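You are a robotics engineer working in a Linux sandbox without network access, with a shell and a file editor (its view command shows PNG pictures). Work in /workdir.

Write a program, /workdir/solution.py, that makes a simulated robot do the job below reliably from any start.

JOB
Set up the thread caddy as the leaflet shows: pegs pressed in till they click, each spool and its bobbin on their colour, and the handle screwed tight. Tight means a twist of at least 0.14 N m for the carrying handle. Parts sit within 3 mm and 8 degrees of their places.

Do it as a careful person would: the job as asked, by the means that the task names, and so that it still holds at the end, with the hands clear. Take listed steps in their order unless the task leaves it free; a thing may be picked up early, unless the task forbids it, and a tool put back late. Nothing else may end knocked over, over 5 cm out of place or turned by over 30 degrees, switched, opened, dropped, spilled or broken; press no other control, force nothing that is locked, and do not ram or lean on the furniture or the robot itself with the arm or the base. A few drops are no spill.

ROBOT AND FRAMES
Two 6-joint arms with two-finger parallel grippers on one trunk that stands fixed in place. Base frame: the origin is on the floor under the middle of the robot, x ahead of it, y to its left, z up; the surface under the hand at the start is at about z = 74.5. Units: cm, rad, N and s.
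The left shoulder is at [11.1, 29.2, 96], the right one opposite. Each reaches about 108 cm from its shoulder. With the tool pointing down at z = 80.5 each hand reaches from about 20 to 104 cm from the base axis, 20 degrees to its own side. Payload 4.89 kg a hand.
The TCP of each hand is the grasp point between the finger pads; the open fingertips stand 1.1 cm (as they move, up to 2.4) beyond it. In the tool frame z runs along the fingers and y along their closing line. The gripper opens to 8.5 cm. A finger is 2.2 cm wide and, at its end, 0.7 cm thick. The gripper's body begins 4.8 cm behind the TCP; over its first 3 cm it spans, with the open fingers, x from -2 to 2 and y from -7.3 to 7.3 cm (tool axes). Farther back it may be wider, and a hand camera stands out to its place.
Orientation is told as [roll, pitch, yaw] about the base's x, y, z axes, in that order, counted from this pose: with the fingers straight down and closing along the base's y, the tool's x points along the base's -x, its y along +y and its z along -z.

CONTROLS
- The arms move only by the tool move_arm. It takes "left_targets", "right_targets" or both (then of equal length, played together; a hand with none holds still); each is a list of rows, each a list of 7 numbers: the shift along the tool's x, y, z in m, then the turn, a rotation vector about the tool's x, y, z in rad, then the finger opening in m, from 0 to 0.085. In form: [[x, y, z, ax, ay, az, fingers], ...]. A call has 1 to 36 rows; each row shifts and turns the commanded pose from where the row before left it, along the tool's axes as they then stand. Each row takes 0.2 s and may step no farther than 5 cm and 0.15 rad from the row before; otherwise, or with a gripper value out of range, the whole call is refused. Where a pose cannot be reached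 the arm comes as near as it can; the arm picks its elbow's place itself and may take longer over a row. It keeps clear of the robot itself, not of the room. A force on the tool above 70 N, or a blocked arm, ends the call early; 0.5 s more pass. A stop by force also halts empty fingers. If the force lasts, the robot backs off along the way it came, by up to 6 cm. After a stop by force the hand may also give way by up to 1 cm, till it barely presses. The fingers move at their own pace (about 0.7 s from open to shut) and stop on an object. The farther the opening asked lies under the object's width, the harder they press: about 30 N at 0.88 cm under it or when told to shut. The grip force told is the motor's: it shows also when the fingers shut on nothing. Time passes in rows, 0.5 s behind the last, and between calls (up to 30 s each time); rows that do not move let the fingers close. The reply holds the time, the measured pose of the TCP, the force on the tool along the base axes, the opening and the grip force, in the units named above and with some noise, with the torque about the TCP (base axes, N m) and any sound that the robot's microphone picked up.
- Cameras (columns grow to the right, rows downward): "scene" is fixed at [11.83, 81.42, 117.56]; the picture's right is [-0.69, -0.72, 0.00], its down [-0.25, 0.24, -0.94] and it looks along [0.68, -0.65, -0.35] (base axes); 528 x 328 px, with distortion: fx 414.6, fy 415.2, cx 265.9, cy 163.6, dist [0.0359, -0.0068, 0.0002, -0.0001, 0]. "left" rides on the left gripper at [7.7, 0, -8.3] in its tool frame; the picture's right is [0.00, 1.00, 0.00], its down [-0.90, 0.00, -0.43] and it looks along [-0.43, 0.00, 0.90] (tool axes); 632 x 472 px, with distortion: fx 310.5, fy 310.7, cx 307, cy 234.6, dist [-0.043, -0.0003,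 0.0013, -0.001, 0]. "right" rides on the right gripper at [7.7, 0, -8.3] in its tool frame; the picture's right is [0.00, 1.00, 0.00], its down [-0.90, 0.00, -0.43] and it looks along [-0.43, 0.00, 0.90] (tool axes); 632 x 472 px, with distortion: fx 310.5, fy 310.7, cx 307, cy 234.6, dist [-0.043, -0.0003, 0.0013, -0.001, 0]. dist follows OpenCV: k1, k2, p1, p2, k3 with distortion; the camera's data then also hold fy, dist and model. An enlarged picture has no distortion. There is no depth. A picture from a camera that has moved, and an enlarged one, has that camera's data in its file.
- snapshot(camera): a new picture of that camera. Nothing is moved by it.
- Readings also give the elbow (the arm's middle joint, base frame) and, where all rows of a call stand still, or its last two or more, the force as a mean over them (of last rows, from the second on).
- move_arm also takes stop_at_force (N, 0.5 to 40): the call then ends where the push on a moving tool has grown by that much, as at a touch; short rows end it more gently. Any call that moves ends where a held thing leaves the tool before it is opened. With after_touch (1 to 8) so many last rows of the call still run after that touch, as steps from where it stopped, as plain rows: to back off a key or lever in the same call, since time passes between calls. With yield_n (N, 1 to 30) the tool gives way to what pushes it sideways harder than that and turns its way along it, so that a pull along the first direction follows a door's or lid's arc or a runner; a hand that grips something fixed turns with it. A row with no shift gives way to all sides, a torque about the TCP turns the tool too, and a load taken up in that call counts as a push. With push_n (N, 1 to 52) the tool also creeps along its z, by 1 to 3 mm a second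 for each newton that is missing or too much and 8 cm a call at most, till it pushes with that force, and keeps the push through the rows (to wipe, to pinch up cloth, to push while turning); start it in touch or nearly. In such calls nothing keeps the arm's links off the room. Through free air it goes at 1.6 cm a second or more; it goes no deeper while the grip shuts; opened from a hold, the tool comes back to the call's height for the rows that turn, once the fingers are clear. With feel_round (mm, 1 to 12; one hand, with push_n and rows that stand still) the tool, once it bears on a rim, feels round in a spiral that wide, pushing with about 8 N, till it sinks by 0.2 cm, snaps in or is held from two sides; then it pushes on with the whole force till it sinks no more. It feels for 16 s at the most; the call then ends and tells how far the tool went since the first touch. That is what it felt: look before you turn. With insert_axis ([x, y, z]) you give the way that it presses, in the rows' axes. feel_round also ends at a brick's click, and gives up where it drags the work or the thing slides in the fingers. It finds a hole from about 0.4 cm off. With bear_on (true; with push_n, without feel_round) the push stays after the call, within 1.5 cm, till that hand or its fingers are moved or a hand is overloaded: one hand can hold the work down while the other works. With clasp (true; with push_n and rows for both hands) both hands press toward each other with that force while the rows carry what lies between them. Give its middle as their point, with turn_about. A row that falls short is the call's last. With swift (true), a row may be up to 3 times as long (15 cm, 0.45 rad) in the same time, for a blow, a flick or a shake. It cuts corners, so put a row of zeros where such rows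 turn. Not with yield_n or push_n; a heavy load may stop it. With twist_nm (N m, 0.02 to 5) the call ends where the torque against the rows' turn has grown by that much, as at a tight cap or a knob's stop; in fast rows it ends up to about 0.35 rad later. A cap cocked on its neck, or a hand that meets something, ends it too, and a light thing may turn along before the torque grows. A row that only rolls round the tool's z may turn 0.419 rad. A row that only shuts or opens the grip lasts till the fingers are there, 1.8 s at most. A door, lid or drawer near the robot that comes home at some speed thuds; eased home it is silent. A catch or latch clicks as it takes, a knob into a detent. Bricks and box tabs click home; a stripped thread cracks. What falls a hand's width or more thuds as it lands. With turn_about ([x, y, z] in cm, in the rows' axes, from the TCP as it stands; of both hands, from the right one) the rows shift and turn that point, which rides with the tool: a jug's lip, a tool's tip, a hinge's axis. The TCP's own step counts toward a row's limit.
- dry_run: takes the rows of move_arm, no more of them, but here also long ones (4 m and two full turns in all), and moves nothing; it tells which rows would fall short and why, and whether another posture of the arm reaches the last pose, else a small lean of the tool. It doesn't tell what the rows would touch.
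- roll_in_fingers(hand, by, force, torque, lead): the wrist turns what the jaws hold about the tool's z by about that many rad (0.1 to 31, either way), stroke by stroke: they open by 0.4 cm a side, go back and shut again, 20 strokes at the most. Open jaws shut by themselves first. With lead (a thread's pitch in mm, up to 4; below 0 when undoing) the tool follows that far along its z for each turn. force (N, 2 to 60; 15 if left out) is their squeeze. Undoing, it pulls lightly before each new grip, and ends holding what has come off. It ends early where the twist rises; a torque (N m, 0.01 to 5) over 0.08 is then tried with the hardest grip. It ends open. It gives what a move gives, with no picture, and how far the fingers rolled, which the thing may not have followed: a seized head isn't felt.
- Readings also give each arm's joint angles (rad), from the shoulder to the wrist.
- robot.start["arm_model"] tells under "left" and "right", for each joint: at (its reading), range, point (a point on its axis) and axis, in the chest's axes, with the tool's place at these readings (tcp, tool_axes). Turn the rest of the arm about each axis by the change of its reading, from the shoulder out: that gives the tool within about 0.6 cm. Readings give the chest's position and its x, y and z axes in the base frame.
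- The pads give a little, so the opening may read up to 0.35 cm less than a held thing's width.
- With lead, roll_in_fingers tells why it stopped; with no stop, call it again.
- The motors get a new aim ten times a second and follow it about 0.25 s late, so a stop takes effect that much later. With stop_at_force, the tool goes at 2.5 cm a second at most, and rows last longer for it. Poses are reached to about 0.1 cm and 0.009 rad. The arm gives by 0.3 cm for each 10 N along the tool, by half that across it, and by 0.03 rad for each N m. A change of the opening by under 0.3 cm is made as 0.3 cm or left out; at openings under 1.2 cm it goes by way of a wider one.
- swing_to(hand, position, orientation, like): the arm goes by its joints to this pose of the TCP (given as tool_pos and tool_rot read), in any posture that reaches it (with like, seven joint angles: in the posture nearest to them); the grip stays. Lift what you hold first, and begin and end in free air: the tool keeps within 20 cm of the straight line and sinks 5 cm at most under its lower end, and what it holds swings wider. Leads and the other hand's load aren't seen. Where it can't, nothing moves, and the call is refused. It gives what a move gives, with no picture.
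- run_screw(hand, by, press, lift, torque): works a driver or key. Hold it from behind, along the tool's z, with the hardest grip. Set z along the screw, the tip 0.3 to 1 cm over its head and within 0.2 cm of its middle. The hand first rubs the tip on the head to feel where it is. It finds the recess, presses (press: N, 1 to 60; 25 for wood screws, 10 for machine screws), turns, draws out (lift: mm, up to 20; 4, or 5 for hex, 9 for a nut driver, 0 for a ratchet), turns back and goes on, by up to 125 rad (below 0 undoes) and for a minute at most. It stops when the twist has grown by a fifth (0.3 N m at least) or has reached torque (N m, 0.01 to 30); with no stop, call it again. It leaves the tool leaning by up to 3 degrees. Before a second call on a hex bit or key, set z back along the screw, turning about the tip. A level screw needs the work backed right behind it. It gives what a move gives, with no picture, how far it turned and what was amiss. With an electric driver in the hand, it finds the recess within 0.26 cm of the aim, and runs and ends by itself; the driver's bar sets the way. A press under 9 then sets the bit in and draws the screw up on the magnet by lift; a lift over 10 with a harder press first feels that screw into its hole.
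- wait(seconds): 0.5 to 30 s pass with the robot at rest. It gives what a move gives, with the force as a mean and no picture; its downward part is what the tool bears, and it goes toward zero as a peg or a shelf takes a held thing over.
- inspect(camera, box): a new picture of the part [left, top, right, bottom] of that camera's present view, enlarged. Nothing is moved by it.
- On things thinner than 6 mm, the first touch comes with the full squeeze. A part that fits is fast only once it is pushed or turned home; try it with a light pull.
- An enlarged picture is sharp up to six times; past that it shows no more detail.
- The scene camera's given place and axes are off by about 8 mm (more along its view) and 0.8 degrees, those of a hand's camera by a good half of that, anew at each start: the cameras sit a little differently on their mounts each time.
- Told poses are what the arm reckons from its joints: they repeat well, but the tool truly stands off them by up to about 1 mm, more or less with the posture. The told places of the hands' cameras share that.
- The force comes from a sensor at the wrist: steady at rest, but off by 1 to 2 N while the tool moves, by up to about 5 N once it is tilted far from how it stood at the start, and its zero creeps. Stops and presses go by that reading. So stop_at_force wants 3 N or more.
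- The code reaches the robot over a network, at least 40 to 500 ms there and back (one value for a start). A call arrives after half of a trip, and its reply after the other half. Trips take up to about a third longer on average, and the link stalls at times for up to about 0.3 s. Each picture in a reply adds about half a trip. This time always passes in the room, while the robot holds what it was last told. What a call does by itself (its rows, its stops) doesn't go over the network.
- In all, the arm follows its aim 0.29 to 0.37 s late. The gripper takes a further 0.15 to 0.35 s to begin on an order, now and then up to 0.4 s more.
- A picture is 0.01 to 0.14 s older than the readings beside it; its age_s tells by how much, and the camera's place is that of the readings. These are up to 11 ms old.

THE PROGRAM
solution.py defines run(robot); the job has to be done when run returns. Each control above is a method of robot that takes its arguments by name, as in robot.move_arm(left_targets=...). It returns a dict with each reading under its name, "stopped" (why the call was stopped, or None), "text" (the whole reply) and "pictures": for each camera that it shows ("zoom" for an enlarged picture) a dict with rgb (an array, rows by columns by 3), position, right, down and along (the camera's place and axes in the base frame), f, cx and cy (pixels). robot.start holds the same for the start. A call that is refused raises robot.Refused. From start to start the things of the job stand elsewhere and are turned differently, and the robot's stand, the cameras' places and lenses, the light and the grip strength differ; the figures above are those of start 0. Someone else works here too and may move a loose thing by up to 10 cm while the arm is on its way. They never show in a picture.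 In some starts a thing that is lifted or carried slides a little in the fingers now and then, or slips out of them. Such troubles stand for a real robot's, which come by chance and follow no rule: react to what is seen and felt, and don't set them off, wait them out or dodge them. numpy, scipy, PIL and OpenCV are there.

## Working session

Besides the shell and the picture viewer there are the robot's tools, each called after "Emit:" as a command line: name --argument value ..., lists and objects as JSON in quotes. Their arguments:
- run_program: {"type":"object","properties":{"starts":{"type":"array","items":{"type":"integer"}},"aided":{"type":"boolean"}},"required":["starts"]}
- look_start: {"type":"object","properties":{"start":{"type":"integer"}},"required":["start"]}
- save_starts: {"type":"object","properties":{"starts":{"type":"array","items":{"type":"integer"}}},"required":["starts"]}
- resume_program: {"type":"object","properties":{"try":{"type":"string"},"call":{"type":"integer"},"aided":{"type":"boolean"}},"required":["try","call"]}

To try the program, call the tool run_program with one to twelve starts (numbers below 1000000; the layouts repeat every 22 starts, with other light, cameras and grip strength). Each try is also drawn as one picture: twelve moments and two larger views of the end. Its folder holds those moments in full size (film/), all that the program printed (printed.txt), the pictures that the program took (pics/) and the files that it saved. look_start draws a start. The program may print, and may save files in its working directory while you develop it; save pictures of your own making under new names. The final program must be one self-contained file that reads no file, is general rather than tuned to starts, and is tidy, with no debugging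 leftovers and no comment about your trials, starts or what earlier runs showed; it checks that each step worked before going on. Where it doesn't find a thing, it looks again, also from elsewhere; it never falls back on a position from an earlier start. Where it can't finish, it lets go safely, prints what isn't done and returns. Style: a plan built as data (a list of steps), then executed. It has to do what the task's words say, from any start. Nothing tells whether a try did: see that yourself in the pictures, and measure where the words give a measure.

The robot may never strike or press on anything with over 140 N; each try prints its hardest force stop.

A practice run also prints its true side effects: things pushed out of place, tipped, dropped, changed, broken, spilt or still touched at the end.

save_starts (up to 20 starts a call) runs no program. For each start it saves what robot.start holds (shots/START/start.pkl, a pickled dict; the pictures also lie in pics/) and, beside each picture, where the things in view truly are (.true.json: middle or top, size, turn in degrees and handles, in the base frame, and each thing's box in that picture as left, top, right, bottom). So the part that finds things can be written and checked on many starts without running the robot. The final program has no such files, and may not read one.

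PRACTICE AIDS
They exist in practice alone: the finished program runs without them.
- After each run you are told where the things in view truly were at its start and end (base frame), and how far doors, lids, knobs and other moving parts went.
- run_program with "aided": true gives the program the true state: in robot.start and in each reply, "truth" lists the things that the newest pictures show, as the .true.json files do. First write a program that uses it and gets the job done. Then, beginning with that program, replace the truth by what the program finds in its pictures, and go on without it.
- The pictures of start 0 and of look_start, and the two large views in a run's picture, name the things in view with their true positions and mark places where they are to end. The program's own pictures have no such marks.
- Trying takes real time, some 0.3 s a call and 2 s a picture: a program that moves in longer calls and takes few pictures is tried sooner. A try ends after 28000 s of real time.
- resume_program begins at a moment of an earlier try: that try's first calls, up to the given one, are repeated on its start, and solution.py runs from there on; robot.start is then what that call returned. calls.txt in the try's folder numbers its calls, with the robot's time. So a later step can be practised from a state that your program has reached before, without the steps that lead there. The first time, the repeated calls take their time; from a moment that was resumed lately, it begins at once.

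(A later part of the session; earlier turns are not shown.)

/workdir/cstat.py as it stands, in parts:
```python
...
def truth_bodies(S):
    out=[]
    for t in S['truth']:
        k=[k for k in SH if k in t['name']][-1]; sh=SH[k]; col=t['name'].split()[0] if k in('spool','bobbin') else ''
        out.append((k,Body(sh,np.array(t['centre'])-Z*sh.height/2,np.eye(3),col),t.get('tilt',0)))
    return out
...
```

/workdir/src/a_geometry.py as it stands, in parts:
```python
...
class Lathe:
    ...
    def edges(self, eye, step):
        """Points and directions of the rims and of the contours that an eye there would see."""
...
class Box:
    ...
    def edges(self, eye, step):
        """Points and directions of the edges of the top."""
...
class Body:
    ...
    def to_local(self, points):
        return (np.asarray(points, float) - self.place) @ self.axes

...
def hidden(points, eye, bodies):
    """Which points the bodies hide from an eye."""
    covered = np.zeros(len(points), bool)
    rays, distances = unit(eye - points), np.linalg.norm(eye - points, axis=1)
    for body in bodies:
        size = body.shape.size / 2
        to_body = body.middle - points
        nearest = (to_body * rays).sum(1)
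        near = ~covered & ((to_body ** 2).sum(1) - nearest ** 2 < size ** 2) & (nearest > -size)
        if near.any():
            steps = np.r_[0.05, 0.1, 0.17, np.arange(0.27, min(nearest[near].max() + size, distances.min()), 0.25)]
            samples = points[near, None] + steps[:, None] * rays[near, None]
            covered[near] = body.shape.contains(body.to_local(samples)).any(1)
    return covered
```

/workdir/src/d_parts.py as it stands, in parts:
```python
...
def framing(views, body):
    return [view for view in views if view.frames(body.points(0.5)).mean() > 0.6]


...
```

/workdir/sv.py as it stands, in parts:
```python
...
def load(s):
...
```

```bash
cd /workdir && cat src/d_finding.py src/d_ground.py src/d_parts.py src/e_arm.py
```

```text
# ---------------------------------------------------------------- finding the caddy

def patches(view, mask, height, least):
    """The middle pixels, places and areas of a mask's patches, taken to lie at this height. The largest come first."""
    _, _, stats, centres = cv2.connectedComponentsWithStats(mask.astype(np.uint8))
    if len(centres) < 2:
        return []
    places = view.on_level(centres[1:], height)
    sides = [view.on_level(centres[1:] + step, height) - places for step in np.eye(2)]
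    areas = stats[1:, cv2.CC_STAT_AREA] * np.linalg.norm(np.cross(*sides), axis=1)
    return [(centres[1 + i], places[i], areas[i]) for i in np.argsort(-areas) if areas[i] >= least]


def spot_caddy(view):
    """The caddy as the row of coloured discs in this view places it, or None."""
    discs = [(HOLES[colour], place) for colour in COLOURS if colour != "yellow"
             for _, place, area in patches(view, view.likeness(colour) > 0.3, MAT_Z + RISER, 8.5) if area < 16]
    best = None
    for (hole_a, a), (hole_b, b) in itertools.combinations(discs, 2):
        if abs(np.linalg.norm(a - b) - (hole_a - hole_b)[1]) > 0.9 or hole_a[1] == hole_b[1]:
            continue
        axes = turn(np.arctan2(b[0] - a[0], a[1] - b[1]) * Z)
        caddy = Body(CADDY, (a + b - axes @ (hole_a + hole_b)) / 2, axes)
        if sum(np.linalg.norm(caddy.to_base(hole) - place) < 0.6 for hole, place in discs) >= 3:
            caddy, support = fit(caddy, [view], [], (1, 1, 1, 0.02, 0.02, 0.1), (0.6, 0.4, 0.3, 0.2, 0.15, 0.1), step=0.4)
            if support > (best[0] if best else 0.35):
                best = support, caddy


def solve_mount(sightings):
    """How the camera sits on its mount, and where the caddy stands, from (view, caddy as it shows there)."""
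    marks = np.array([HOLES["red"], HOLES["purple"], BIG_RING, SMALL_RING])
    first = sightings[0][1]
    caddy = Body(CADDY, np.r_[first.place[:2], MAT_Z], turn(first.yaw * Z))
    rows, offsets = [np.diag([0.04] * 3 + [3.0] * 3 + [1e-4] * 3)], [np.zeros(9)]
    for view, seen in sightings:
        for true, shown in zip(caddy.to_base(marks), seen.to_base(marks)):
            turning = np.cross(view.told_axes.T, shown - view.told_eye).T
            rows.append(np.c_[view.told_axes, turning, -X, -Y, -np.cross(Z, true - caddy.place)])
            offsets.append(true - shown)
    rows, offsets = np.concatenate(rows), np.concatenate(offsets)
    solution = np.linalg.lstsq(rows, offsets, rcond=None)[0]
    error = np.sqrt(np.mean((rows @ solution - offsets)[9:] ** 2))
    return solution[:6], caddy.moved(np.r_[solution[6:8], 0], turn(solution[8] * Z), caddy.place), error


# ---------------------------------------------------------------- the table

class Relief:
    """Heights over the table on a grid that lies square to the mat. The limits are the mat's corners."""

    CELL = 0.15
    LOW, HIGH = np.array([-42.0, -72.0]), np.array([32.0, 72.0])

    def __init__(self, frame, heights=None, limits=None):
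        self.frame, self.limits = frame, limits
        self.xs, self.ys = (np.arange(low, high, self.CELL) for low, high in zip(self.LOW, self.HIGH))
        self.heights = np.full((len(self.xs), len(self.ys)), TABLE_Z, np.float32) if heights is None else heights
        self._widened = [self.heights]

    def cells(self, points):
        index = np.rint((self.frame.to_local(points)[..., :2] - self.LOW) / self.CELL).astype(int)
        return np.clip(index[..., 0], 0, len(self.xs) - 1), np.clip(index[..., 1], 0, len(self.ys) - 1)

    def grid(self, height):
        return self.frame.to_base(np.stack(np.meshgrid(self.xs, self.ys, [height - MAT_Z], indexing="ij"), -1)[:, :, 0])

    def plus(self, bodies):
        heights = self.heights.copy()
        for body in bodies:
            points = body.points(0.1)
            np.maximum.at(heights, self.cells(points), points[:, 2])
        return Relief(self.frame, heights, self.limits)

    def widened(self, cells):
        """The heights with everything grown sideways by so many cells."""
        while len(self._widened) <= cells:
            kernel = cv2.MORPH_CROSS if len(self._widened) % 2 else cv2.MORPH_RECT
            self._widened.append(cv2.dilate(self._widened[-1], cv2.getStructuringElement(kernel, (3, 3))))
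        return self._widened[cells]

    def depth(self, points, margin=0.0):
        """How far the points would have to rise to be above all that is within the margin of them."""
        return float((self.widened(round(margin / self.CELL))[self.cells(points)] - points[:, 2]).max())

    def room(self, points):
        """How much sideways room the points have on a way straight down to where they are, up to 1.2."""
        cells, levels = self.cells(points), points[:, 2] - 0.06
        for margin in (8, 6, 4, 3, 2, 1):
            if (self.widened(margin)[cells] < levels).all():
                return margin * self.CELL
        return 0.0

    def rested(self, body):
        return body.moved(self.depth(body.points()) * Z)

    def under(self, view, pixel, lift):
        """The first point on a pixel's ray that is no more than the lift above the surface."""
        points = np.concatenate([view.on_level(pixel[None], z) for z in lift + np.arange(MAT_Z + 4, TABLE_Z - 0.2, -0.1)])
        return points[np.argmax(self.heights[self.cells(points)] + lift >= points[:, 2])]


def mosaic(relief, views, paints, height):
    """How well the views show each paint at each cell, at best; below zero where none frames the cell."""
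    points = relief.grid(height)
    best = np.full((len(paints),) + points.shape[:2], -1.0)
    for view in views:
        pixels = view.project(points)
        framed = ((pixels > 2) & (pixels < view.size - 3)).all(-1)
        for layer, paint in zip(best, paints):
            layer[framed] = np.maximum(layer[framed], sample(view.likeness(paint), pixels[framed]))
    return best


def map_ground(caddy, views):
    """The table with its mat and with the clutter round it, taken to be as high as it could well be."""
    relief = Relief(caddy)
    xs, ys = np.meshgrid(relief.xs, relief.ys, indexing="ij")
    wood, grey = mosaic(relief, views, ("wood", "grey"), MAT_Z)
    seen, grey = wood >= 0, grey > 0.5
    bare = (wood > 0.3) & ~grey
    limits = []
    for axis, line in enumerate((relief.xs, relief.ys)):
        for side, end in ((-1, CADDY.low[axis]), (1, CADDY.high[axis])):
            border = sum(np.roll(grey, side * k, axis) & np.roll(bare, -side * 2 * k, axis) & ~grey for k in (1, 3))
            limits.append(line[np.argmax(border.sum(1 - axis) * (side * (line - end) > 1))])
    front, back, right, left = limits
    mat = (xs > front) & (xs < back) & (ys > right) & (ys < left)
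    near_mat = cv2.dilate(mat.astype(np.uint8), np.ones((7, 7), np.uint8)) > 0
    clutter = (~near_mat & ~bare & (xs > front) & (seen | (xs > back))).astype(np.uint8)
    cv2.drawContours(clutter, cv2.findContours(clutter, cv2.RETR_EXTERNAL, cv2.CHAIN_APPROX_SIMPLE)[0], -1, 1, -1)
    clutter = cv2.morphologyEx(clutter, cv2.MORPH_OPEN, cv2.getStructuringElement(cv2.MORPH_ELLIPSE, (39, 39)))
    heap = np.minimum(1.5 + 1.6 * relief.CELL * cv2.distanceTransform(clutter, cv2.DIST_L2, 5), 13)
    slope = np.minimum(1.75 * (xs - back), 28)
    relief.heights[mat] = MAT_Z
    relief.heights[clutter > 0] = MAT_Z + np.maximum(heap, slope)[clutter > 0]
    relief.limits = np.array([[front, right], [back, left]])
    return relief


# ---------------------------------------------------------------- finding the parts

STANDING, LOOSE = (0.4, 0.4, 0.01, 0.002, 0.002, 0.002), (0.4, 0.4, 0.4, 0.2, 0.2, 0.2)


def framing(views, body):
    return [view for view in views if view.frames(body.points(0.5)).mean() > 0.6]


def evidence(body, views, others):
    """How well the pictures bear a body out where it is, from 0 to 1."""
    _, support = fit(body, views, others, [1e-4] * 6, (0.05,))
    return float(np.sqrt(max(support, 0) * paint_match(body, views, others)[0]))


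def refine(body, views, others, ground, reaches=(0.3, 0.2, 0.12, 0.08, 0.05)):
    """Fits a part to the pictures; one that proves to stand level is set squarely on what is under it."""
    body, _ = fit(body, views, others, LOOSE, reaches)
    if abs(body.axis[2]) > np.cos(0.075):
        level = body.moved(np.zeros(3), swing(body.axis, np.sign(body.axis[2]) * Z))
        under = np.median(ground.heights[ground.cells(level.points())]) - level.points()[:, 2].min()
        if abs(under) < 0.3:
            body, _ = fit(level.moved(under * Z), views, others, STANDING, reaches[-3:])
    return body


def attitudes(kind):
    """The ways that a part may lie: standing first, then all the others."""
    shape, others = kind.shape, [] if kind.reversible else [turn(np.pi * X)]
    for tilt in (0.3, 0.6, np.pi / 2) if shape.height < 3 * shape.radius else (np.pi / 2,):
        sweep = np.pi if kind.reversible and tilt > 1 else 2 * np.pi
        yaws = sweep * spread(sweep * np.sin(tilt) * max(shape.height / 2, shape.radius), 0.75, 6)
        others += [turn(yaw * Z) @ turn(tilt * Y) for yaw in yaws]
    return [[np.eye(3)], others]


def unexplained(view, bodies):
    """A mask of the pixels that none of these parts covers."""
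    mask = np.ones(view.rgb.shape[:2], np.uint8)
    for body in bodies:
        points = body.points(0.25)
        if view.frames(points, -50).any():
            for pixel in np.rint(view.project(points)).astype(int):
                cv2.circle(mask, tuple(pixel.tolist()), int(0.3 / view.pixel_size(body.middle)) + 1, 0, -1)
    return mask > 0


def clues(view, paint, known, ground):
    """Pixels that may belong to a thing of this paint, with the areas of their patches."""
    mask = view.likeness(paint) > 0.4
    if paint == "metal":
        image = view.smoothed(1)
        around = cv2.medianBlur(np.clip(image, 0, 255).astype(np.uint8), 61)
        mask &= np.linalg.norm(image - around, axis=2) > 42
        mask = cv2.morphologyEx(mask.astype(np.uint8), cv2.MORPH_CLOSE, np.ones((9, 9), np.uint8)) > 0
    mask = cv2.morphologyEx((mask & unexplained(view, known)).astype(np.uint8), cv2.MORPH_OPEN, np.ones((2, 2), np.uint8))
    front = ground.limits[0, 0] - 5
    return [(pixel, area) for pixel, place, area in patches(view, mask, MAT_Z, 0.06)
            if ground.frame.to_local(place)[0] > front and ground.heights[ground.cells(place)] < MAT_Z + 6]


def find_part(kind, colour, views, fixed, known, ground):
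    """The likeliest place of a part in these views and the evidence for it. The known parts are ruled out."""
    shape, others = kind.shape, list(fixed) + list(known)
    largest = 2 * shape.radius * max(shape.height, 2 * shape.radius)
    leads = sorted(((abs(np.log(area / largest * 2.5)), view, pixel) for view in views for pixel, area
                    in clues(view, colour or kind.paint, known, ground) if largest / 60 < area < largest * 2),
                   key=lambda lead: lead[0])
    best = None, 0.0
    for ways in attitudes(kind):
        guesses = []
        for _, view, pixel in leads[:8]:
            for axes in ways:
                body = Body(shape, np.zeros(3), axes, colour)
                body = body.moved(ground.under(view, pixel, np.ptp(body.points()[:, 2]) / 2) - body.middle)
                guesses.append((*slide(body, [view], [], disc(min(0.5 + 0.3 * shape.size, 2.5), 0.14)), view))
        for body, score, view in sorted(guesses, key=lambda guess: -guess[1])[:4]:
            if any(other.shape.contains(other.to_local(body.points())).mean() > 0.15 for other in others):
                continue
            seeing = framing(views, body) or [view]
            if len(seeing) > 1:
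                body, _ = slide(body, seeing, others, np.outer(np.arange(-1.2, 1.3, 0.1), unit(body.middle - view.eye)))
            body = refine(body, seeing, others, ground)
            best = max(best, (body, evidence(body, seeing, others)), key=lambda found: found[1])
            if best[1] > 0.75:
                return best
    return best


def find_rack(caddy, views, ground):
    """The pegs' rack: a bar of wood on the mat beside the caddy. None if there is none."""
    wood = mosaic(ground, views, ("wood",), MAT_Z + RACK.high[2] - 0.3)[0] > 0.5
    open_mat = cv2.erode((np.abs(ground.plus([caddy]).widened(1) - MAT_Z) < 0.1).astype(np.uint8), np.ones((19, 19), np.uint8))
    mask = cv2.morphologyEx(open_mat * wood, cv2.MORPH_OPEN, np.ones((9, 9), np.uint8))
    best = None, 0.3
    for outline in cv2.findContours(mask, cv2.RETR_EXTERNAL, cv2.CHAIN_APPROX_NONE)[0]:
        centre, sides, degrees = cv2.minAreaRect(outline)
        if max(sides) * ground.CELL < 15:
            continue
        place = ground.frame.to_base(np.r_[ground.LOW + ground.CELL * np.array(centre[::-1]), 0])
        yaw = ground.frame.yaw - np.radians(degrees) + (np.pi / 2 if sides[0] < sides[1] else 0)
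        for off in np.arange(-0.15, 0.16, 0.03):
            rack = Body(RACK, place, turn((yaw + off) * Z))
            seeing = [view for view in views if view.frames(rack.points(0.5)).mean() > 0.3]
            best = max(best, slide(rack, seeing, [], disc(3, 0.25), 0.15), key=lambda found: found[1])
    return best[0] and fit(best[0], views, [], (0.3, 0.3, 0.01, 1e-4, 1e-4, 0.03), step=0.3)[0]


# ---------------------------------------------------------------- arms

TOOL_DOWN = np.diag([-1.0, 1.0, -1.0])
CAMERA_PLACE = np.array([7.7, 0, -8.3])
WIDE_OPEN = 8.5


@dataclass
class Pose:
    place: np.ndarray
    axes: np.ndarray

    def shifted(self, shift):
        return Pose(self.place + shift, self.axes)

    @property
    def yaw(self):
        return float(np.arctan2(-self.axes[0, 1], self.axes[1, 1]))


def tool_axes(yaw, lean):
    """The tool with a level closing line. A positive lean points the fingers away from the camera's side."""
    return turn(yaw * Z) @ turn(-lean * Y) @ TOOL_DOWN


def fingertip(gap):
    """How far the fingertips stand beyond the TCP at this opening."""
    return float(np.sqrt(5.75 ** 2 - (gap / 2 - 0.55) ** 2) - 3.3)


def hand_shape(gap):
    return _hand_shape(round(float(gap) * 20) / 20)


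@functools.lru_cache(maxsize=None)
def _hand_shape(gap):
    half, tip = gap / 2, fingertip(gap)
    blocks = [Box((-2, 2), (-3, 3), (-8.5, -4.8)), Box((-5.4, 3.6), (-3.6, 3.6), (-14, -8)),
              Box((3.6, 9.7), (-1.4, 1.4), (-12, -9.3)), Box((6.9, 9.5), (-1.4, 1.4), (-9.3, -8.4))]
    for side in (-1, 1):
        def finger(width, inner, outer, back, front):
            blocks.append(Box((-width, width), (side * inner, side * outer), (tip - back, tip - front)))
        finger(1.1, half, half + 0.75, 3.75, 0)
        finger(0.9, half + 0.7, half + 1.4, 4.2, 0.65)
        finger(2.0, half, half + 1.4, 6, 3.9)
        for k in range(3):
            finger(1.4, half, np.interp(k, (-0.7, 2), (half + 3.2, 7.3)), 11 if k == 2 else 5.4 + 1.3 * k, 4.1 + 1.3 * k)
    return Shape(*blocks)


class Arm:
    """One arm: its readings, its reach, its camera and its plain moves."""

    def __init__(self, robot, side):
        self.robot, self.side = robot, side
        self.sign = 1 if side == "left" else -1
        self.mount, self.white = np.zeros(6), np.ones(3)
        model = robot.start["arm_model"][side]
        points, axes = np.array(model["point"]), np.array(model["axis"])
        self.root = points[0] + robot.start["chest position"]
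        self.span = sum(np.linalg.norm(np.cross(points[b] - points[a], axes[1])) for a, b in ((1, 3), (3, 4)))
        self.sideways = (model["tcp"] - points[0]) @ axes[1]
        self.wrist_link = abs((points[6] - points[5]) @ axes[5])
        self.tool_length = abs((model["tcp"] - points[5]) @ axes[6])
        self.camera = View(robot.start["pictures"][side])
        self.read(robot.start)
        self.camera_axes = self.pose.axes.T @ self.camera.told_axes
        self.opening = WIDE_OPEN

    def read(self, reply):
        tilt = Rotation.from_euler("xyz", reply[f"{self.side}_tool_rot"]).as_matrix()
        self.pose = Pose(np.array(reply[f"{self.side}_tool_pos"], float), tilt @ TOOL_DOWN)
        self.gap = reply[f"{self.side}_finger_gap"]
        self.force = np.array(reply[f"{self.side}_ft_force"], float)
        self.moment = np.array(reply[f"{self.side}_moment"], float)
        return reply

    def posture(self, pose):
        """For a pose: the spare reach, the wrist's roll and side bend, the arm's heading and its two wrist joints."""
        tool = pose.axes[:, 2]
        wrist = pose.place - self.tool_length * tool
        out = wrist - self.root
        heading = np.arctan2(out[1], out[0]) - np.arcsin(np.clip(self.sideways / np.hypot(*out[:2]), -1, 1))
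        across = np.array([-np.sin(heading), np.cos(heading), 0])
        link = unit(np.cross(tool, across))
        inner = wrist - self.wrist_link * link
        spare = self.span - np.linalg.norm(np.cross(inner - self.root, across))
        roll = np.arctan2(np.cross(pose.axes[:, 0], -link) @ tool, pose.axes[:, 0] @ -link)
        return spare, roll, np.arcsin(abs(tool @ across)), heading, (wrist, inner, inner - self.sideways * across)

    def reaches(self, pose, spare=1.5):
        left, roll, bend, _, _ = self.posture(pose)
        return spare < left < 55 and abs(roll) < 2.9 and bend < 1.2

    def between(self, a, b, pace, swivel=0.14):
        """Poses from a to b along a straight line, turning the way that the wrist's range allows."""
        (_, roll_a, _, heading_a, _), (_, roll_b, _, heading_b, _) = self.posture(a), self.posture(b)
        allowed = roll_b - roll_a + heading_b - heading_a
        yaw = allowed + wrapped(b.yaw - a.yaw - allowed)
        rest = Rotation.from_matrix(turn(-yaw * Z) @ b.axes @ a.axes.T).as_rotvec()
        count = int(np.ceil(max(np.linalg.norm(b.place - a.place) / pace,
                                np.linalg.norm(rest + yaw * Z) / swivel, 1e-3)))
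        return [Pose(a.place + t * (b.place - a.place), turn(t * yaw * Z) @ turn(t * rest) @ a.axes)
                for t in np.arange(1, count + 1) / count]

    def play(self, rows, **options):
        rows = [[float(x) for x in row] + [self.opening / 100] for row in rows]
        return self.read(self.robot.move_arm(**{f"{self.side}_targets": rows}, **options))

    def move(self, *goals, pace=4.0, **options):
        """Passes through the goals in straight lines. Gives the last reply, which tells of any stop."""
        path = [self.pose]
        for goal in goals:
            path += self.between(path[-1], goal, pace)
        rows = [np.r_[(b.place - a.place) @ a.axes / 100, Rotation.from_matrix(a.axes.T @ b.axes).as_rotvec()]
                for a, b in zip(path, path[1:])]
        for first in range(0, len(rows), 36):
            reply = self.play(rows[first:first + 36], **options)
            if reply["stopped"]:
                break
        return reply

    def set_fingers(self, opening):
        self.opening = float(np.clip(opening, 0, WIDE_OPEN))
        return self.play([np.zeros(6)] * 3)

    def hand(self, pose=None, gap=None):
        pose = pose or self.pose
        return Body(hand_shape(self.gap if gap is None else gap), pose.place, pose.axes)

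    def camera_at(self, pose, gap=None):
        """What the camera's view would be at this pose, without a picture."""
        view = copy.copy(self.camera)
        view.told_eye, view.told_axes = pose.place + pose.axes @ CAMERA_PLACE, pose.axes @ self.camera_axes
        view.blockers = [self.hand(pose, gap)]
        view.remount(self.mount)
        return view

    def picture(self, target=None, width=None):
        """A new picture: the whole view, or an enlarged one that is so wide at the target."""
        if target is None:
            taken = self.robot.snapshot(camera=self.side)["pictures"][self.side]
        else:
            camera = self.camera_at(self.pose)
            half = np.minimum(width / camera.pixel_size(target), camera.size[0]) * camera.size / camera.size[0] / 2
            centre = np.clip(camera.project(target), half, camera.size - half)
            box = [int(round(x)) for x in np.r_[centre - half, centre + half]]
            taken = self.robot.inspect(camera=self.side, box=box)["pictures"]["zoom"]
        return View(taken, self.mount, [self.hand()], self.white)

    def aimed_at(self, target, yaw, slant, distance, above_axis=0.1):
        """The pose from which the camera sees the target at this slant from straight down."""
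        axes = tool_axes(yaw, slant + above_axis - angle_between(self.camera_axes[:, 2], Z))
        eye = target - distance * (turn(yaw * Z) @ [np.sin(slant), 0, -np.cos(slant)])
        return Pose(eye - axes @ CAMERA_PLACE, axes)
```

```bash
cd /workdir && for f in dev.py sv.py cstat.py tf.py ov.py dbg.py sh.py x_common.py x_survey.py x_peg.py build.py; do echo "#### $f"; cat $f; done
```

```text
#### dev.py
import glob,pickle,numpy as np,cv2,sys,json
def source(): return ''.join(open(f).read() for f in sorted(glob.glob('/workdir/src/*.py')))
exec(compile(source(),'built','exec'),globals())
from sheet import sheet
def draw(view,bodies,others=(),im=None,col=(0,255,255),step=.1,scale=1):
    im=view.rgb.copy() if im is None else im
    for b in bodies:
        P,_=seen_edges(b,view,[o for o in list(bodies)+list(others) if o is not b],step)
        for u in (view.project(P)+.5)*scale-.5: cv2.circle(im,(int(round(u[0]*8)),int(round(u[1]*8))),8,col,-1,cv2.LINE_AA,3)
    return im
#### sv.py
from dev import *
def load(s):
    D=pickle.load(open(f'/workdir/data/survey{s}.pkl','rb'))
    out={'truth':D['truth'],'start':D['start']}
    for side in('right','left'):
        d=D[side]
        for k in('cal','tiles'):
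            L=[]
            for dd,p,R in d[k]:
                v=View.__new__(View); v.__dict__.update(dd); v._maps={}; v.blockers=[Body(hand_shape(8.5),p,R)]; v.remount(d['mount']); L.append(v)
            out[side+'_'+k]=L
        w=np.median([guess_white(v.rgb) for v in out[side+'_cal']],0)
        for v in out[side+'_cal']+out[side+'_tiles']: v.white=w
        out[side+'_caddy']=Body(CADDY,*d['caddy'])
    return out
def grid(ims,cols,w=None):
    if w: ims=[cv2.resize(i,(w,int(i.shape[0]*w/i.shape[1])),interpolation=cv2.INTER_AREA) for i in ims]
    ims=list(ims)+[np.zeros_like(ims[0])]*(-len(ims)%cols)
    return np.vstack([np.hstack(ims[i:i+cols]) for i in range(0,len(ims),cols)])
def save(im,name='v/s.png'): cv2.imwrite(name,np.ascontiguousarray(im[...,::-1]))
if __name__=='__main__':
    S=load(int(sys.argv[1]))
    L,R=S['left_tiles'],S['right_tiles']
    save(grid([v.rgb for v in(L[3],L[0],R[0],R[3],L[2],L[1],R[1],R[2])],4,500))
#### cstat.py
from sv import *
import collections
SH={'spool':SPOOL,'bobbin':BOBBIN,'pincushion':PINCUSHION,'thimble':THIMBLE,'tape':TAPE,'peg':PEG}
def truth_bodies(S):
    out=[]
    for t in S['truth']:
        k=[k for k in SH if k in t['name']][-1]; sh=SH[k]; col=t['name'].split()[0] if k in('spool','bobbin') else ''
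        out.append((k,Body(sh,np.array(t['centre'])-Z*sh.height/2,np.eye(3),col),t.get('tilt',0)))
    return out
if __name__=='__main__':
    St=collections.defaultdict(list)
    for s in range(22):
        S=load(s); TB=truth_bodies(S)
        for side in('left','right'):
            c=S[side+'_caddy']; W=[guess_white(v.rgb) for v in S[side+'_cal']+S[side+'_tiles']]
            if s<4: print(s,side,np.round(W,2).tolist())
            w=np.median(W[:4],0)
            for v in S[side+'_tiles']:
                v.white=w; im=v.smoothed(1); hsv=cv2.cvtColor(im,cv2.COLOR_RGB2HSV)
                def add(name,P,others):
                    ok=v.shows(P,others)
                    if ok.sum()>8:
                        px=np.median(sample(im,v.project(P[ok])),0); St[name].append(cv2.cvtColor(px[None,None],cv2.COLOR_RGB2HSV)[0,0])
                for k,b,tilt in TB:
                    if tilt>3: continue
                    P,pa=b.shape.surface(.12); P=b.to_base(P)
                    for p in set(pa): add(f'{k} {b.colour if p=="thread" else p}',P[pa==p],[b,c])
                P,pa=CADDY.surface(.3)
                for p in set(pa): add(f'caddy {p}',c.to_base(P[pa==p]),[c])
                for y in(-47,-35,35): 
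                    g=np.stack(np.meshgrid(np.arange(-20,5,2.),[y-1,y,y+1],[0]),-1).reshape(-1,3); add('table' if y==-47 else 'mat',c.to_base(g),[])
    for k in sorted(St):
        A=np.array(St[k]); A[:,0]=np.where(A[:,0]>300,A[:,0]-360,A[:,0]); q=np.percentile(A,[1,10,50,90,99],axis=0)
        print(f'{k:20s}',len(A),'H',q[:,0].round().astype(int),'S',q[:,1].round(2),'V',q[:,2].round().astype(int))
#### tf.py
from cstat import *
import time,multiprocessing as mp
np.set_printoptions(precision=2,suppress=True,linewidth=200)
def one(s):
    S=load(s); t=time.time(); V=S['left_tiles']+S['right_tiles']; c=S['left_caddy']
    g=map_ground(c,V); rack=find_rack(c,V,g); g2=g.plus([c,rack]); g2.limits=g.limits; t1=time.time()-t
    pegs=[fit(Body(PEG,rack.to_base(h)),V,[rack],(.1,.1,.01,.02,.02,.02))[0] for h in RACK_HOLES]
    pe=[evidence(p,framing(V,p),[rack]) for p in pegs]
    TB={(k,b.colour):(b,tl) for k,b,tl in truth_bodies(S)}
    known=list(pegs); out=[]; found={}
    for k in KINDS.values():
        if k.name=='peg': continue
        for col in (COLOURS if k.paint=='thread' else ['']):
            t0=time.time(); b,e=find_part(k,col,V,[c,rack],known,g2); dt=time.time()-t0
            tb=TB.get((k.name.split()[0],col)); nm=k.name[:3]+col[:1]
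            if b is None: out.append(f'!{nm} none'); continue
            known.append(b); found[k.name,col]=(b.place,b.axes); tilt=np.degrees(np.arccos(abs(b.axis[2]) if k.reversible else b.axis[2]))
            d=np.linalg.norm(b.middle-tb[0].middle) if tb else 0; dtl=abs(tilt-min(tb[1],180-tb[1])) if tb else 0
            if d>.25 or dtl>4 or e<.65 or dt>6: out.append(f"{'!' if d>.4 or dtl>8 else ''}{nm} e{e:.2f} d{d:.2f} t{tilt:.0f}/{tb[1] if tb else ''} {dt:.0f}s")
    pickle.dump(dict(found=found,rack=(rack.place,rack.axes),pegs=[(p.place,p.axes) for p in pegs],heights=g.heights,limits=g.limits,caddy=(c.place,c.axes),start={k:v for k,v in S['start'].items()}),open(f'data/world{s}.pkl','wb'))
    return f"{s} {t1:.0f}/{time.time()-t:.0f}s rack{c.to_local(rack.place)[:2]} pegs{min(pe):.2f} "+' | '.join(out)
if __name__=='__main__':
    cv2.setNumThreads(1)
    with mp.Pool(2) as p:
        for r in p.imap(one,[int(a) for a in sys.argv[1:]] or range(22)): print(r,flush=True)
#### ov.py
from cstat import *
s=int(sys.argv[1]); S=load(s); W=pickle.load(open(f'data/world{s}.pkl','rb'))
B=[Body(KINDS[k].shape,p,a,c) for (k,c),(p,a) in W['found'].items()]
ims=[]
for a in sys.argv[2:]:
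    v=S[('left' if a[0]=='l' else 'right')+'_tiles'][int(a[1])]; ims.append(draw(v,[b for b in B if v.frames(b.middle)],step=.25))
save(grid(ims,3))
#### dbg.py
from cstat import *
np.set_printoptions(precision=2,suppress=True,linewidth=200)
S=load(16); V=S['left_tiles']+S['right_tiles']; ims=[]
def crop(v,b,k=6,w=36):
    c=v.project(b.middle); x0,y0=(c-w).clip(0,v.size-2*w).astype(int)
    im=cv2.resize(v.rgb,None,fx=k,fy=k,interpolation=cv2.INTER_CUBIC)
    im=draw(v,[b],im=im,scale=k,step=.1,col=(255,0,0)); return cv2.resize(im[y0*k:(y0+2*w)*k,x0*k:(x0+2*w)*k],(320,320))
for k,b,tl in truth_bodies(S):
    if k=='peg' or (k=='spool' and tl<5): continue
    if k=='spool': b=b.moved(np.zeros(3),swing(Z,Y))
    for v in framing(V,b)[:2]:
        b2,sc=slide(b,[v],[],disc(.8,.14)); b3,sup=fit(b2,[v],[],STANDING,(.12,.08,.05)); print(k,b.colour,b2.middle-b.middle,round(sc,2),round(sup,2),paint_match(b3,[v],[]))
        ims.append(crop(v,b3,w=30 if k in('bobbin','thimble') else 55))
save(grid(ims[:18],6))
#### sh.py
import sys,glob,cv2
from sheet import sheet
d=sorted(glob.glob(f'runs/{sys.argv[1]}*'))[0]
fs=[f for p in sys.argv[4:] for f in sorted(glob.glob(f'{d}/{p}.png'))]
sheet([cv2.imread(f)[:,:,::-1] for f in fs],'v/s.png',int(sys.argv[2]),int(sys.argv[3]),[f.split('/')[-1][:-4] for f in fs])
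#### x_common.py
import pickle
np.set_printoptions(precision=2,suppress=True,linewidth=150)
def calib(robot,sides):
    arms={s:Arm(robot,s) for s in('left','right')}
    caddy=None
    for s,a in arms.items():
        pic=robot.start['pictures'][s]; a.white=guess_white(pic['rgb'])
        caddy=caddy or spot_caddy(View(pic,white=a.white,blockers=[a.hand()]))
    for a in arms.values(): a.park=Pose(np.array([42,a.sign*52,110.]),TOOL_DOWN)
    arms['left'].move(arms['left'].park)
    for y in (0,-15,15):
        if caddy is None:
            a=arms['right']; a.move(Pose(np.array([62,y,108.]),TOOL_DOWN)); v=a.picture(); a.white=v.white=guess_white(v.rgb); caddy=spot_caddy(v)
    arms['right'].move(arms['right'].park)
    for s in sides:
        a=arms[s]; yaw=np.arctan2(caddy.axes[1,0],caddy.axes[0,0])
        target=caddy.to_base([-4,3*a.sign,3]); head=a.posture(Pose(target,TOOL_DOWN))[3]
        for lean in np.arange(.05,.9,.05):
            R=tool_axes(head,lean); base=Pose(target-15*R[:,2],R)
            if a.reaches(base,3): break
        poses=[Pose(base.place,R@turn(k*Z)) for k in(1.3,0,-1.3)]+[Pose(base.place+caddy.axes@[-5,9*a.sign,5],tool_axes(yaw,lean))]
        sight=[]
        a.move(Pose(np.r_[base.place[:2]-caddy.axes[:2,0]*6,101],poses[0].axes))
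        for p in poses:
            a.move(p); v=a.picture(); a.white=v.white=guess_white(v.rgb); c=spot_caddy(v)
            if c is not None: sight.append((v,c))
        a.mount,caddy,err=solve_mount(sight)
        if s!=sides[-1]: a.move(a.park)
    return arms,caddy
def say(tag,a,r,caddy=None):
    p=a.pose.place if caddy is None else caddy.to_local(a.pose.place)
    extra=[l for l in r['text'].splitlines() if not l.startswith(('left','right','chest','clock','stopped in'))]
    print(tag,p,'F',a.force.round(1),'M',a.moment,'gap',a.gap,r[a.side+'_gripper_force'],'|',(r['stopped'] or '')[:50],'|',' / '.join(extra)[:300])
def shot(name,view,bodies=()):
    im=view.rgb.copy()
    for b in bodies:
        P,_=seen_edges(b,view,[o for o in bodies if o is not b],.15)
        for u in view.project(P): cv2.circle(im,(int(round(u[0]*8)),int(round(u[1]*8))),6,(0,255,255),-1,cv2.LINE_AA,3)
    cv2.imwrite(name+'.png',im[...,::-1])
#### x_survey.py
import pickle
def run(robot):
    arms={s:Arm(robot,s) for s in('left','right')}
    caddy=None
    for s,a in arms.items():
        pic=robot.start['pictures'][s]; a.white=guess_white(pic['rgb'])
        caddy=caddy or spot_caddy(View(pic,white=a.white,blockers=[a.hand()]))
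    park={s:Pose(np.array([42,a.sign*52,110.]),TOOL_DOWN) for s,a in arms.items()}
    print('start',caddy is not None)
    arms['left'].move(park['left'])
    for y in (0,-15,15):
        if caddy is None:
            a=arms['right']; a.move(Pose(np.array([62,y,108.]),TOOL_DOWN)); v=a.picture(); a.white=v.white=guess_white(v.rgb); caddy=spot_caddy(v)
    out={'truth':robot.start.get('truth'),'start':{k:v for k,v in robot.start.items()}}
    for s in('right','left'):
        a=arms[s]; yaw=np.arctan2(caddy.axes[1,0],caddy.axes[0,0])
        target=caddy.to_base([-4,3*a.sign,3]); head=a.posture(Pose(target,TOOL_DOWN))[3]
        for lean in np.arange(.05,.9,.05):
            R=tool_axes(head,lean); base=Pose(target-15*R[:,2],R)
            if a.reaches(base,3): break
        poses=[Pose(base.place,R@turn(k*Z)) for k in(1.3,0,-1.3)]+[Pose(base.place+caddy.axes@[-5,9*a.sign,5],tool_axes(yaw,lean))]
        sight=[]; cal=[]
        a.move(Pose(np.r_[base.place[:2]-caddy.axes[:2,0]*6,101],poses[0].axes))
        for p in poses:
            a.move(p); v=a.picture(); a.white=v.white=guess_white(v.rgb); c=spot_caddy(v); cal.append((v.__dict__.copy(),a.pose.place,a.pose.axes))
            if c is not None: sight.append((v,c))
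        a.mount,caddy,err=solve_mount(sight); print(s,len(sight),a.mount.round(4),caddy.place.round(2),round(np.arctan2(caddy.axes[1,0],caddy.axes[0,0]),4),round(err,3),round(lean,2))
        tiles=[]
        for x,y in((0,14),(-18,14),(-18,40),(0,40)):
            t=caddy.to_base([x,y*a.sign,0])
            for slant in np.arange(.45,1,.05):
                p=a.aimed_at(t,yaw,slant,40,.21)
                if a.reaches(p): break
            a.move(p); v=a.picture(t,40); tiles.append((v.__dict__.copy(),a.pose.place,a.pose.axes))
        for d,_,_ in cal+tiles: d.pop('blockers'); d['_smoothed']={}
        out[s]=dict(mount=a.mount,caddy=(caddy.place,caddy.axes),cal=cal,tiles=tiles)
        a.move(park[s])
    pickle.dump(out,open('survey.pkl','wb'))
#### x_peg.py
def run(robot):
    T=robot.start['truth']
    arms,caddy=calib(robot,['left']); a=arms['left']; yaw=np.arctan2(caddy.axes[1,0],caddy.axes[0,0])
    print(caddy.place,yaw)
    R=tool_axes(yaw,0)
    pegs=[np.array(t['centre']) for t in T if 'peg' in t['name']]
    for k,colour in enumerate(COLOURS[:3]):
        peg=Body(PEG,pegs[k]-3.9*Z); top=peg.to_base([0,0,7.8])
        a.opening=3
        a.move(Pose(top+9*Z+2*caddy.axes[:,1],R)); v1=a.picture(peg.middle,14)
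        a.move(Pose(top+4*Z,R)); v2=a.picture(peg.middle,14)
        rack=Body(RACK,caddy.to_base([-19.3,0,0]),caddy.axes)
        peg,sup=fit(peg,[v1,v2],[rack],(.3,.3,.02,.03,.03,1e-4)); print('peg',peg.middle-pegs[k],peg.axis,sup); shot(f'a{k}',v2,[peg])
        top=peg.to_base([0,0,7.8])
        a.move(Pose(top+3*Z,R),Pose(top-0.3*Z,R),pace=2); r=a.set_fingers(0); say('grip',a,r,caddy)
        g=Pose(a.pose.place,a.pose.axes)
        r=a.move(g.shifted(1*Z),pace=.4); say('lift',a,r,caddy)
        r=a.move(g.shifted(10*Z)); 
        hole=caddy.to_base(HOLES[colour]); off=g.place-peg.place
        a.move(Pose(hole+off+6*Z,R),Pose(hole+off+.8*Z,R))
        held=peg.moved(a.pose.place-g.place)
        v=a.picture(hole+2*Z,12); h2,sup=fit(held,[v],[caddy],(.2,.2,.01,.03,.03,1e-4)); c2,s2=fit(caddy,[v],[held],(.2,.2,.001,1e-4,1e-4,.002))
        print('held',h2.place-held.place,h2.axis,sup,'caddy',c2.to_base(HOLES[colour])-hole,s2); shot(f'b{k}',v,[h2,c2])
        d=c2.to_base(HOLES[colour])-h2.place; d[2]=0
        r=a.move(a.pose.shifted(-3.5*Z),pace=.3,stop_at_force=5); say('touch',a,r,caddy); print('  tip below riser',hole[2]-(a.pose.place-off)[2])
        r=a.play([np.zeros(6)]*6,push_n=8); say('push8',a,r,caddy); depth=hole[2]-(a.pose.place-off)[2]; print('depth',depth)
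        if depth<.5: return
        a.set_fingers(3); a.move(a.pose.shifted(4*Z)); v=a.picture(hole+3*Z,14)
        p3,sup=fit(Body(PEG,hole-depth*Z),[v],[caddy],(.01,.01,.3,.02,.02,1e-4)); print('in',p3.place-hole,p3.axis,sup)
        a.set_fingers(0); top=p3.to_base([0,0,7.8]); side=(0,.35,0)[k]*R[:,1]
        a.move(Pose(top+side+3*Z,R)); r=a.move(a.pose.shifted(-1.2*Z),pace=.2,stop_at_force=5); say('top',a,r,caddy); print('tip',a.pose.place[2]-top[2])
        for f in (10,15,20,25,30,35,45):
            r=a.play([np.zeros(6)]*6,push_n=f); say(f'push{f}',a,r,caddy)
            if 'click' in r['text']: print([k for k in r if not k.startswith(('left','right','chest'))]); break
        a.move(a.pose.shifted(1*Z)); a.set_fingers(3);  v=a.picture(hole+3*Z,14)
        p3,sup=fit(Body(PEG,hole-1.5*Z),[v],[caddy],(.01,.01,1,.002,.002,1e-4),(.6,.4,.25,.15,.08,.05)); print('seated',p3.place-hole,sup); shot(f'c{k}',v,[p3,caddy])
        a.move(a.pose.shifted(5*Z))
#### build.py
import sys,glob
s=''.join(open(f).read() for f in sorted(glob.glob('/workdir/src/*.py')))
for x in sys.argv[1:]: s+='\n\n'+open(x).read()
open('/workdir/solution.py','w').write(s); compile(s,'solution.py','exec'); print(len(s.splitlines()),'lines')
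```

```bash
cd /workdir && export OMP_NUM_THREADS=1 OPENBLAS_NUM_THREADS=1 && cat > t3.py <<'E'
from cstat import *
np.set_printoptions(precision=2,suppress=True,linewidth=200)
S=load(16); V=S['left_tiles']+S['right_tiles']
for k,b,tl in truth_bodies(S):
    if k in('bobbin','thimble'):
        v=framing(V,b)[0]
        P,D=b.edges(v.eye,.1); h=hidden(P,v.eye,[b]); h2=hidden(P,v.eye,v.blockers)
        z=b.to_local(P)[:,2].round(2)
        print(k,b.place,tl,[(zz,int((z==zz).sum()),int((~h&(z==zz)).sum())) for zz in np.unique(z) if (z==zz).sum()>4],h2.sum())
E
python t3.py; python dbg.py
```

```text
bobbin [ 61.2 -23.3  75.2] 0 [(np.float64(0.0), 91, 39), (np.float64(0.12), 127, 75), (np.float64(1.08), 127, 39), (np.float64(1.2), 91, 91)] 210
bobbin [ 69.2 -24.5  75.2] 0 [(np.float64(0.0), 91, 39), (np.float64(0.12), 127, 76), (np.float64(1.08), 127, 39), (np.float64(1.2), 91, 91)] 212
bobbin [ 54.2 -22.3  75.2] 0 [(np.float64(0.0), 91, 45), (np.float64(0.12), 127, 75), (np.float64(1.08), 127, 42), (np.float64(1.2), 91, 91)] 204
bobbin [ 49.8 -16.2  74.9] 30 [(np.float64(0.0), 91, 45), (np.float64(0.12), 127, 74), (np.float64(1.08), 127, 42), (np.float64(1.2), 91, 91)] 202
bobbin [80.4 -0.7 75.2] 0 [(np.float64(0.0), 91, 45), (np.float64(0.12), 127, 73), (np.float64(1.08), 127, 40), (np.float64(1.2), 91, 91)] 188
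thimble [ 76.   -11.7   75.25] 0 [(np.float64(0.0), 75, 29), (np.float64(0.25), 117, 70), (np.float64(1.6), 55, 36), (np.float64(1.9), 22, 2), (np.float64(2.12), 49, 49)] 103
spool red [-0.14  0.14  0.  ] 0.65 0.53 [0.83]
spool red [0.   0.14 0.  ] 0.67 0.43 [0.85]
bobbin red [-0.14  0.    0.  ] 0.61 0.68 [0.55]
bobbin red [0.56 0.14 0.  ] 0.63 0.53 [0.5]
spool yellow [-0.14  0.    0.  ] 0.61 0.3 [0.89]
bobbin yellow [-0.14  0.    0.  ] 0.59 0.67 [0.53]
bobbin yellow [-0.14 -0.14  0.  ] 0.53 0.66 [0.48]
bobbin green [0.56 0.28 0.  ] 0.72 0.58 [0.5]
bobbin blue [ 0.   -0.42  0.  ] 0.62 0.61 [0.23]
bobbin blue [0.   0.14 0.  ] 0.55 0.54 [0.32]
bobbin purple [0.7 0.  0. ] 0.68 0.51 [0.49]
pincushion  [0. 0. 0.] 0.67 0.82 [0.73]
thimble  [-0.42 -0.42  0.  ] 0.61 0.43 [0.99]
thimble  [-0.56 -0.14  0.  ] 0.62 0.6 [1.]
tape  [ 0.14 -0.14  0.  ] 0.77 0.91 [0.74]
tape  [0.14 0.   0.  ] 0.79 0.86 [0.81]
```

View /workdir/v/s.png

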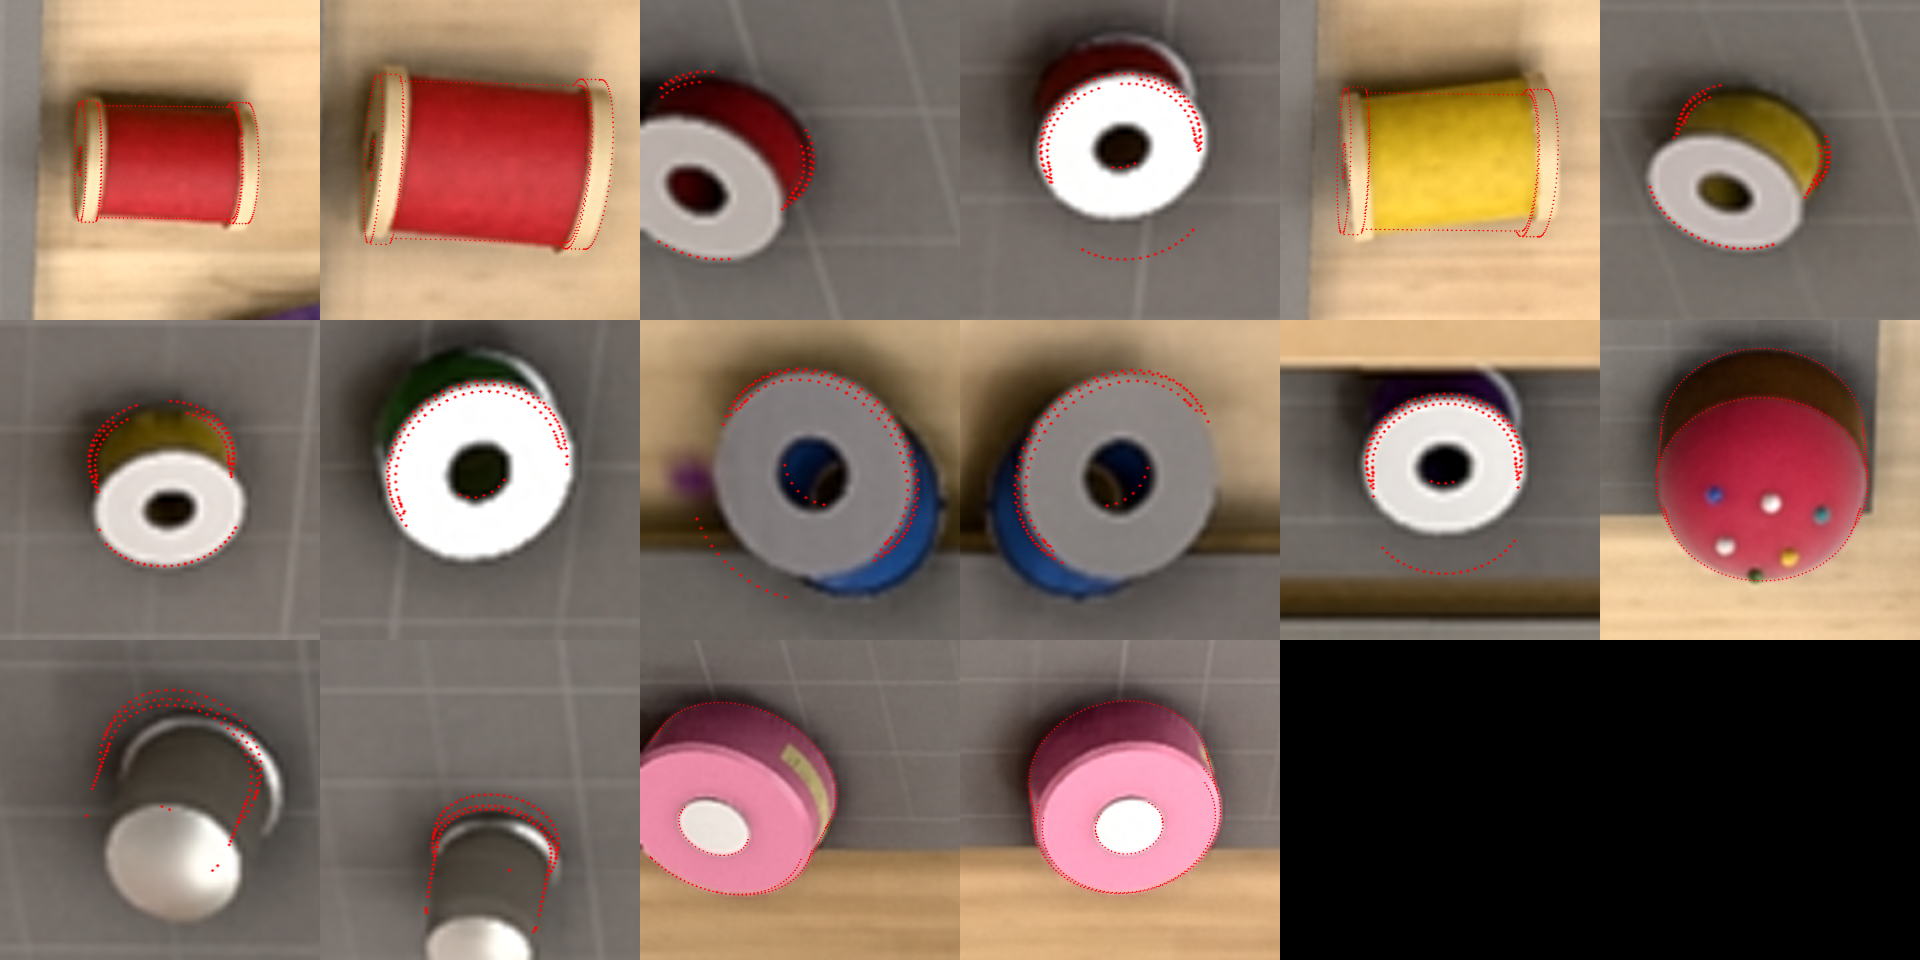

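```bash
cd /workdir && export OMP_NUM_THREADS=1 OPENBLAS_NUM_THREADS=1 && sed -i 's/min(nearest\[near\].max() + size, distances.min()), 0.25)\]/min(nearest[near].max() + size, distances.min() - 2), 0.25)]/' src/a_geometry.py && python dbg.py && time python tf.py 0 1 12 16
```

```text
spool red [-0.14  0.14  0.  ] 0.65 0.53 [0.83]
spool red [0.   0.14 0.  ] 0.67 0.43 [0.85]
bobbin red [-0.14  0.    0.  ] 0.74 0.81 [0.71]
bobbin red [0. 0. 0.] 0.66 0.8 [0.68]
spool yellow [-0.14  0.    0.  ] 0.61 0.3 [0.89]
bobbin yellow [ 0.   -0.14  0.  ] 0.73 0.8 [0.7]
bobbin yellow [0. 0. 0.] 0.68 0.79 [0.68]
bobbin green [0. 0. 0.] 0.63 0.78 [0.64]
bobbin blue [-0.28  0.    0.  ] 0.54 0.43 [0.42]
bobbin blue [-0.28 -0.14  0.  ] 0.5 0.45 [0.4]
bobbin purple [0.14 0.   0.  ] 0.61 0.72 [0.55]
pincushion  [0. 0. 0.] 0.67 0.82 [0.73]
thimble  [ 0.14 -0.14  0.  ] 0.61 0.68 [0.95]
thimble  [-0.42  0.    0.  ] 0.59 0.57 [0.99]
tape  [ 0.14 -0.14  0.  ] 0.78 0.88 [0.79]
tape  [0.14 0.   0.  ] 0.82 0.88 [0.85]
0 1/37s rack[-19.23   0.06] pegs0.68 !tap e0.77 d0.13 t180/0 5s | han e0.81 d0.00 t88/ 10s | !thi e0.59 d36.00 t43/0 4s
1 1/70s rack[-19.25  -0.03] pegs0.60 !tap e0.84 d0.08 t180/0 5s | spor e0.66 d0.07 t0/0 7s | !spog e0.84 d0.51 t88/90 7s | spob e0.68 d0.07 t16/17 7s | spop e0.70 d0.17 t0/0 9s | han e0.73 d0.00 t87/ 10s | !thi e0.58 d28.70 t44/0 3s
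12 1/42s rack[-19.27  -0.01] pegs0.67 pin e0.76 d0.14 t0/0 6s | !spog e0.78 d1.39 t19/15 7s | han e0.82 d0.00 t87/ 10s | !bobr e0.63 d0.63 t21/25 2s | !thi e0.55 d50.36 t0/0 3s
16 1/55s rack[-19.28  -0.08] pegs0.63 !pin e0.78 d0.43 t1/0 0s | !tap e0.75 d0.08 t180/0 3s | spor e0.82 d0.10 t90/90 7s | !spoy e0.32 d44.60 t14/90 7s | spop e0.74 d0.13 t0/0 8s | han e0.82 d0.00 t87/ 9s | boby e0.63 d0.07 t0/0 4s | !thi e0.75 d35.91 t93/0 3s
real	2m5.980s
user	3m23.630s
sys	0m0.738s
```

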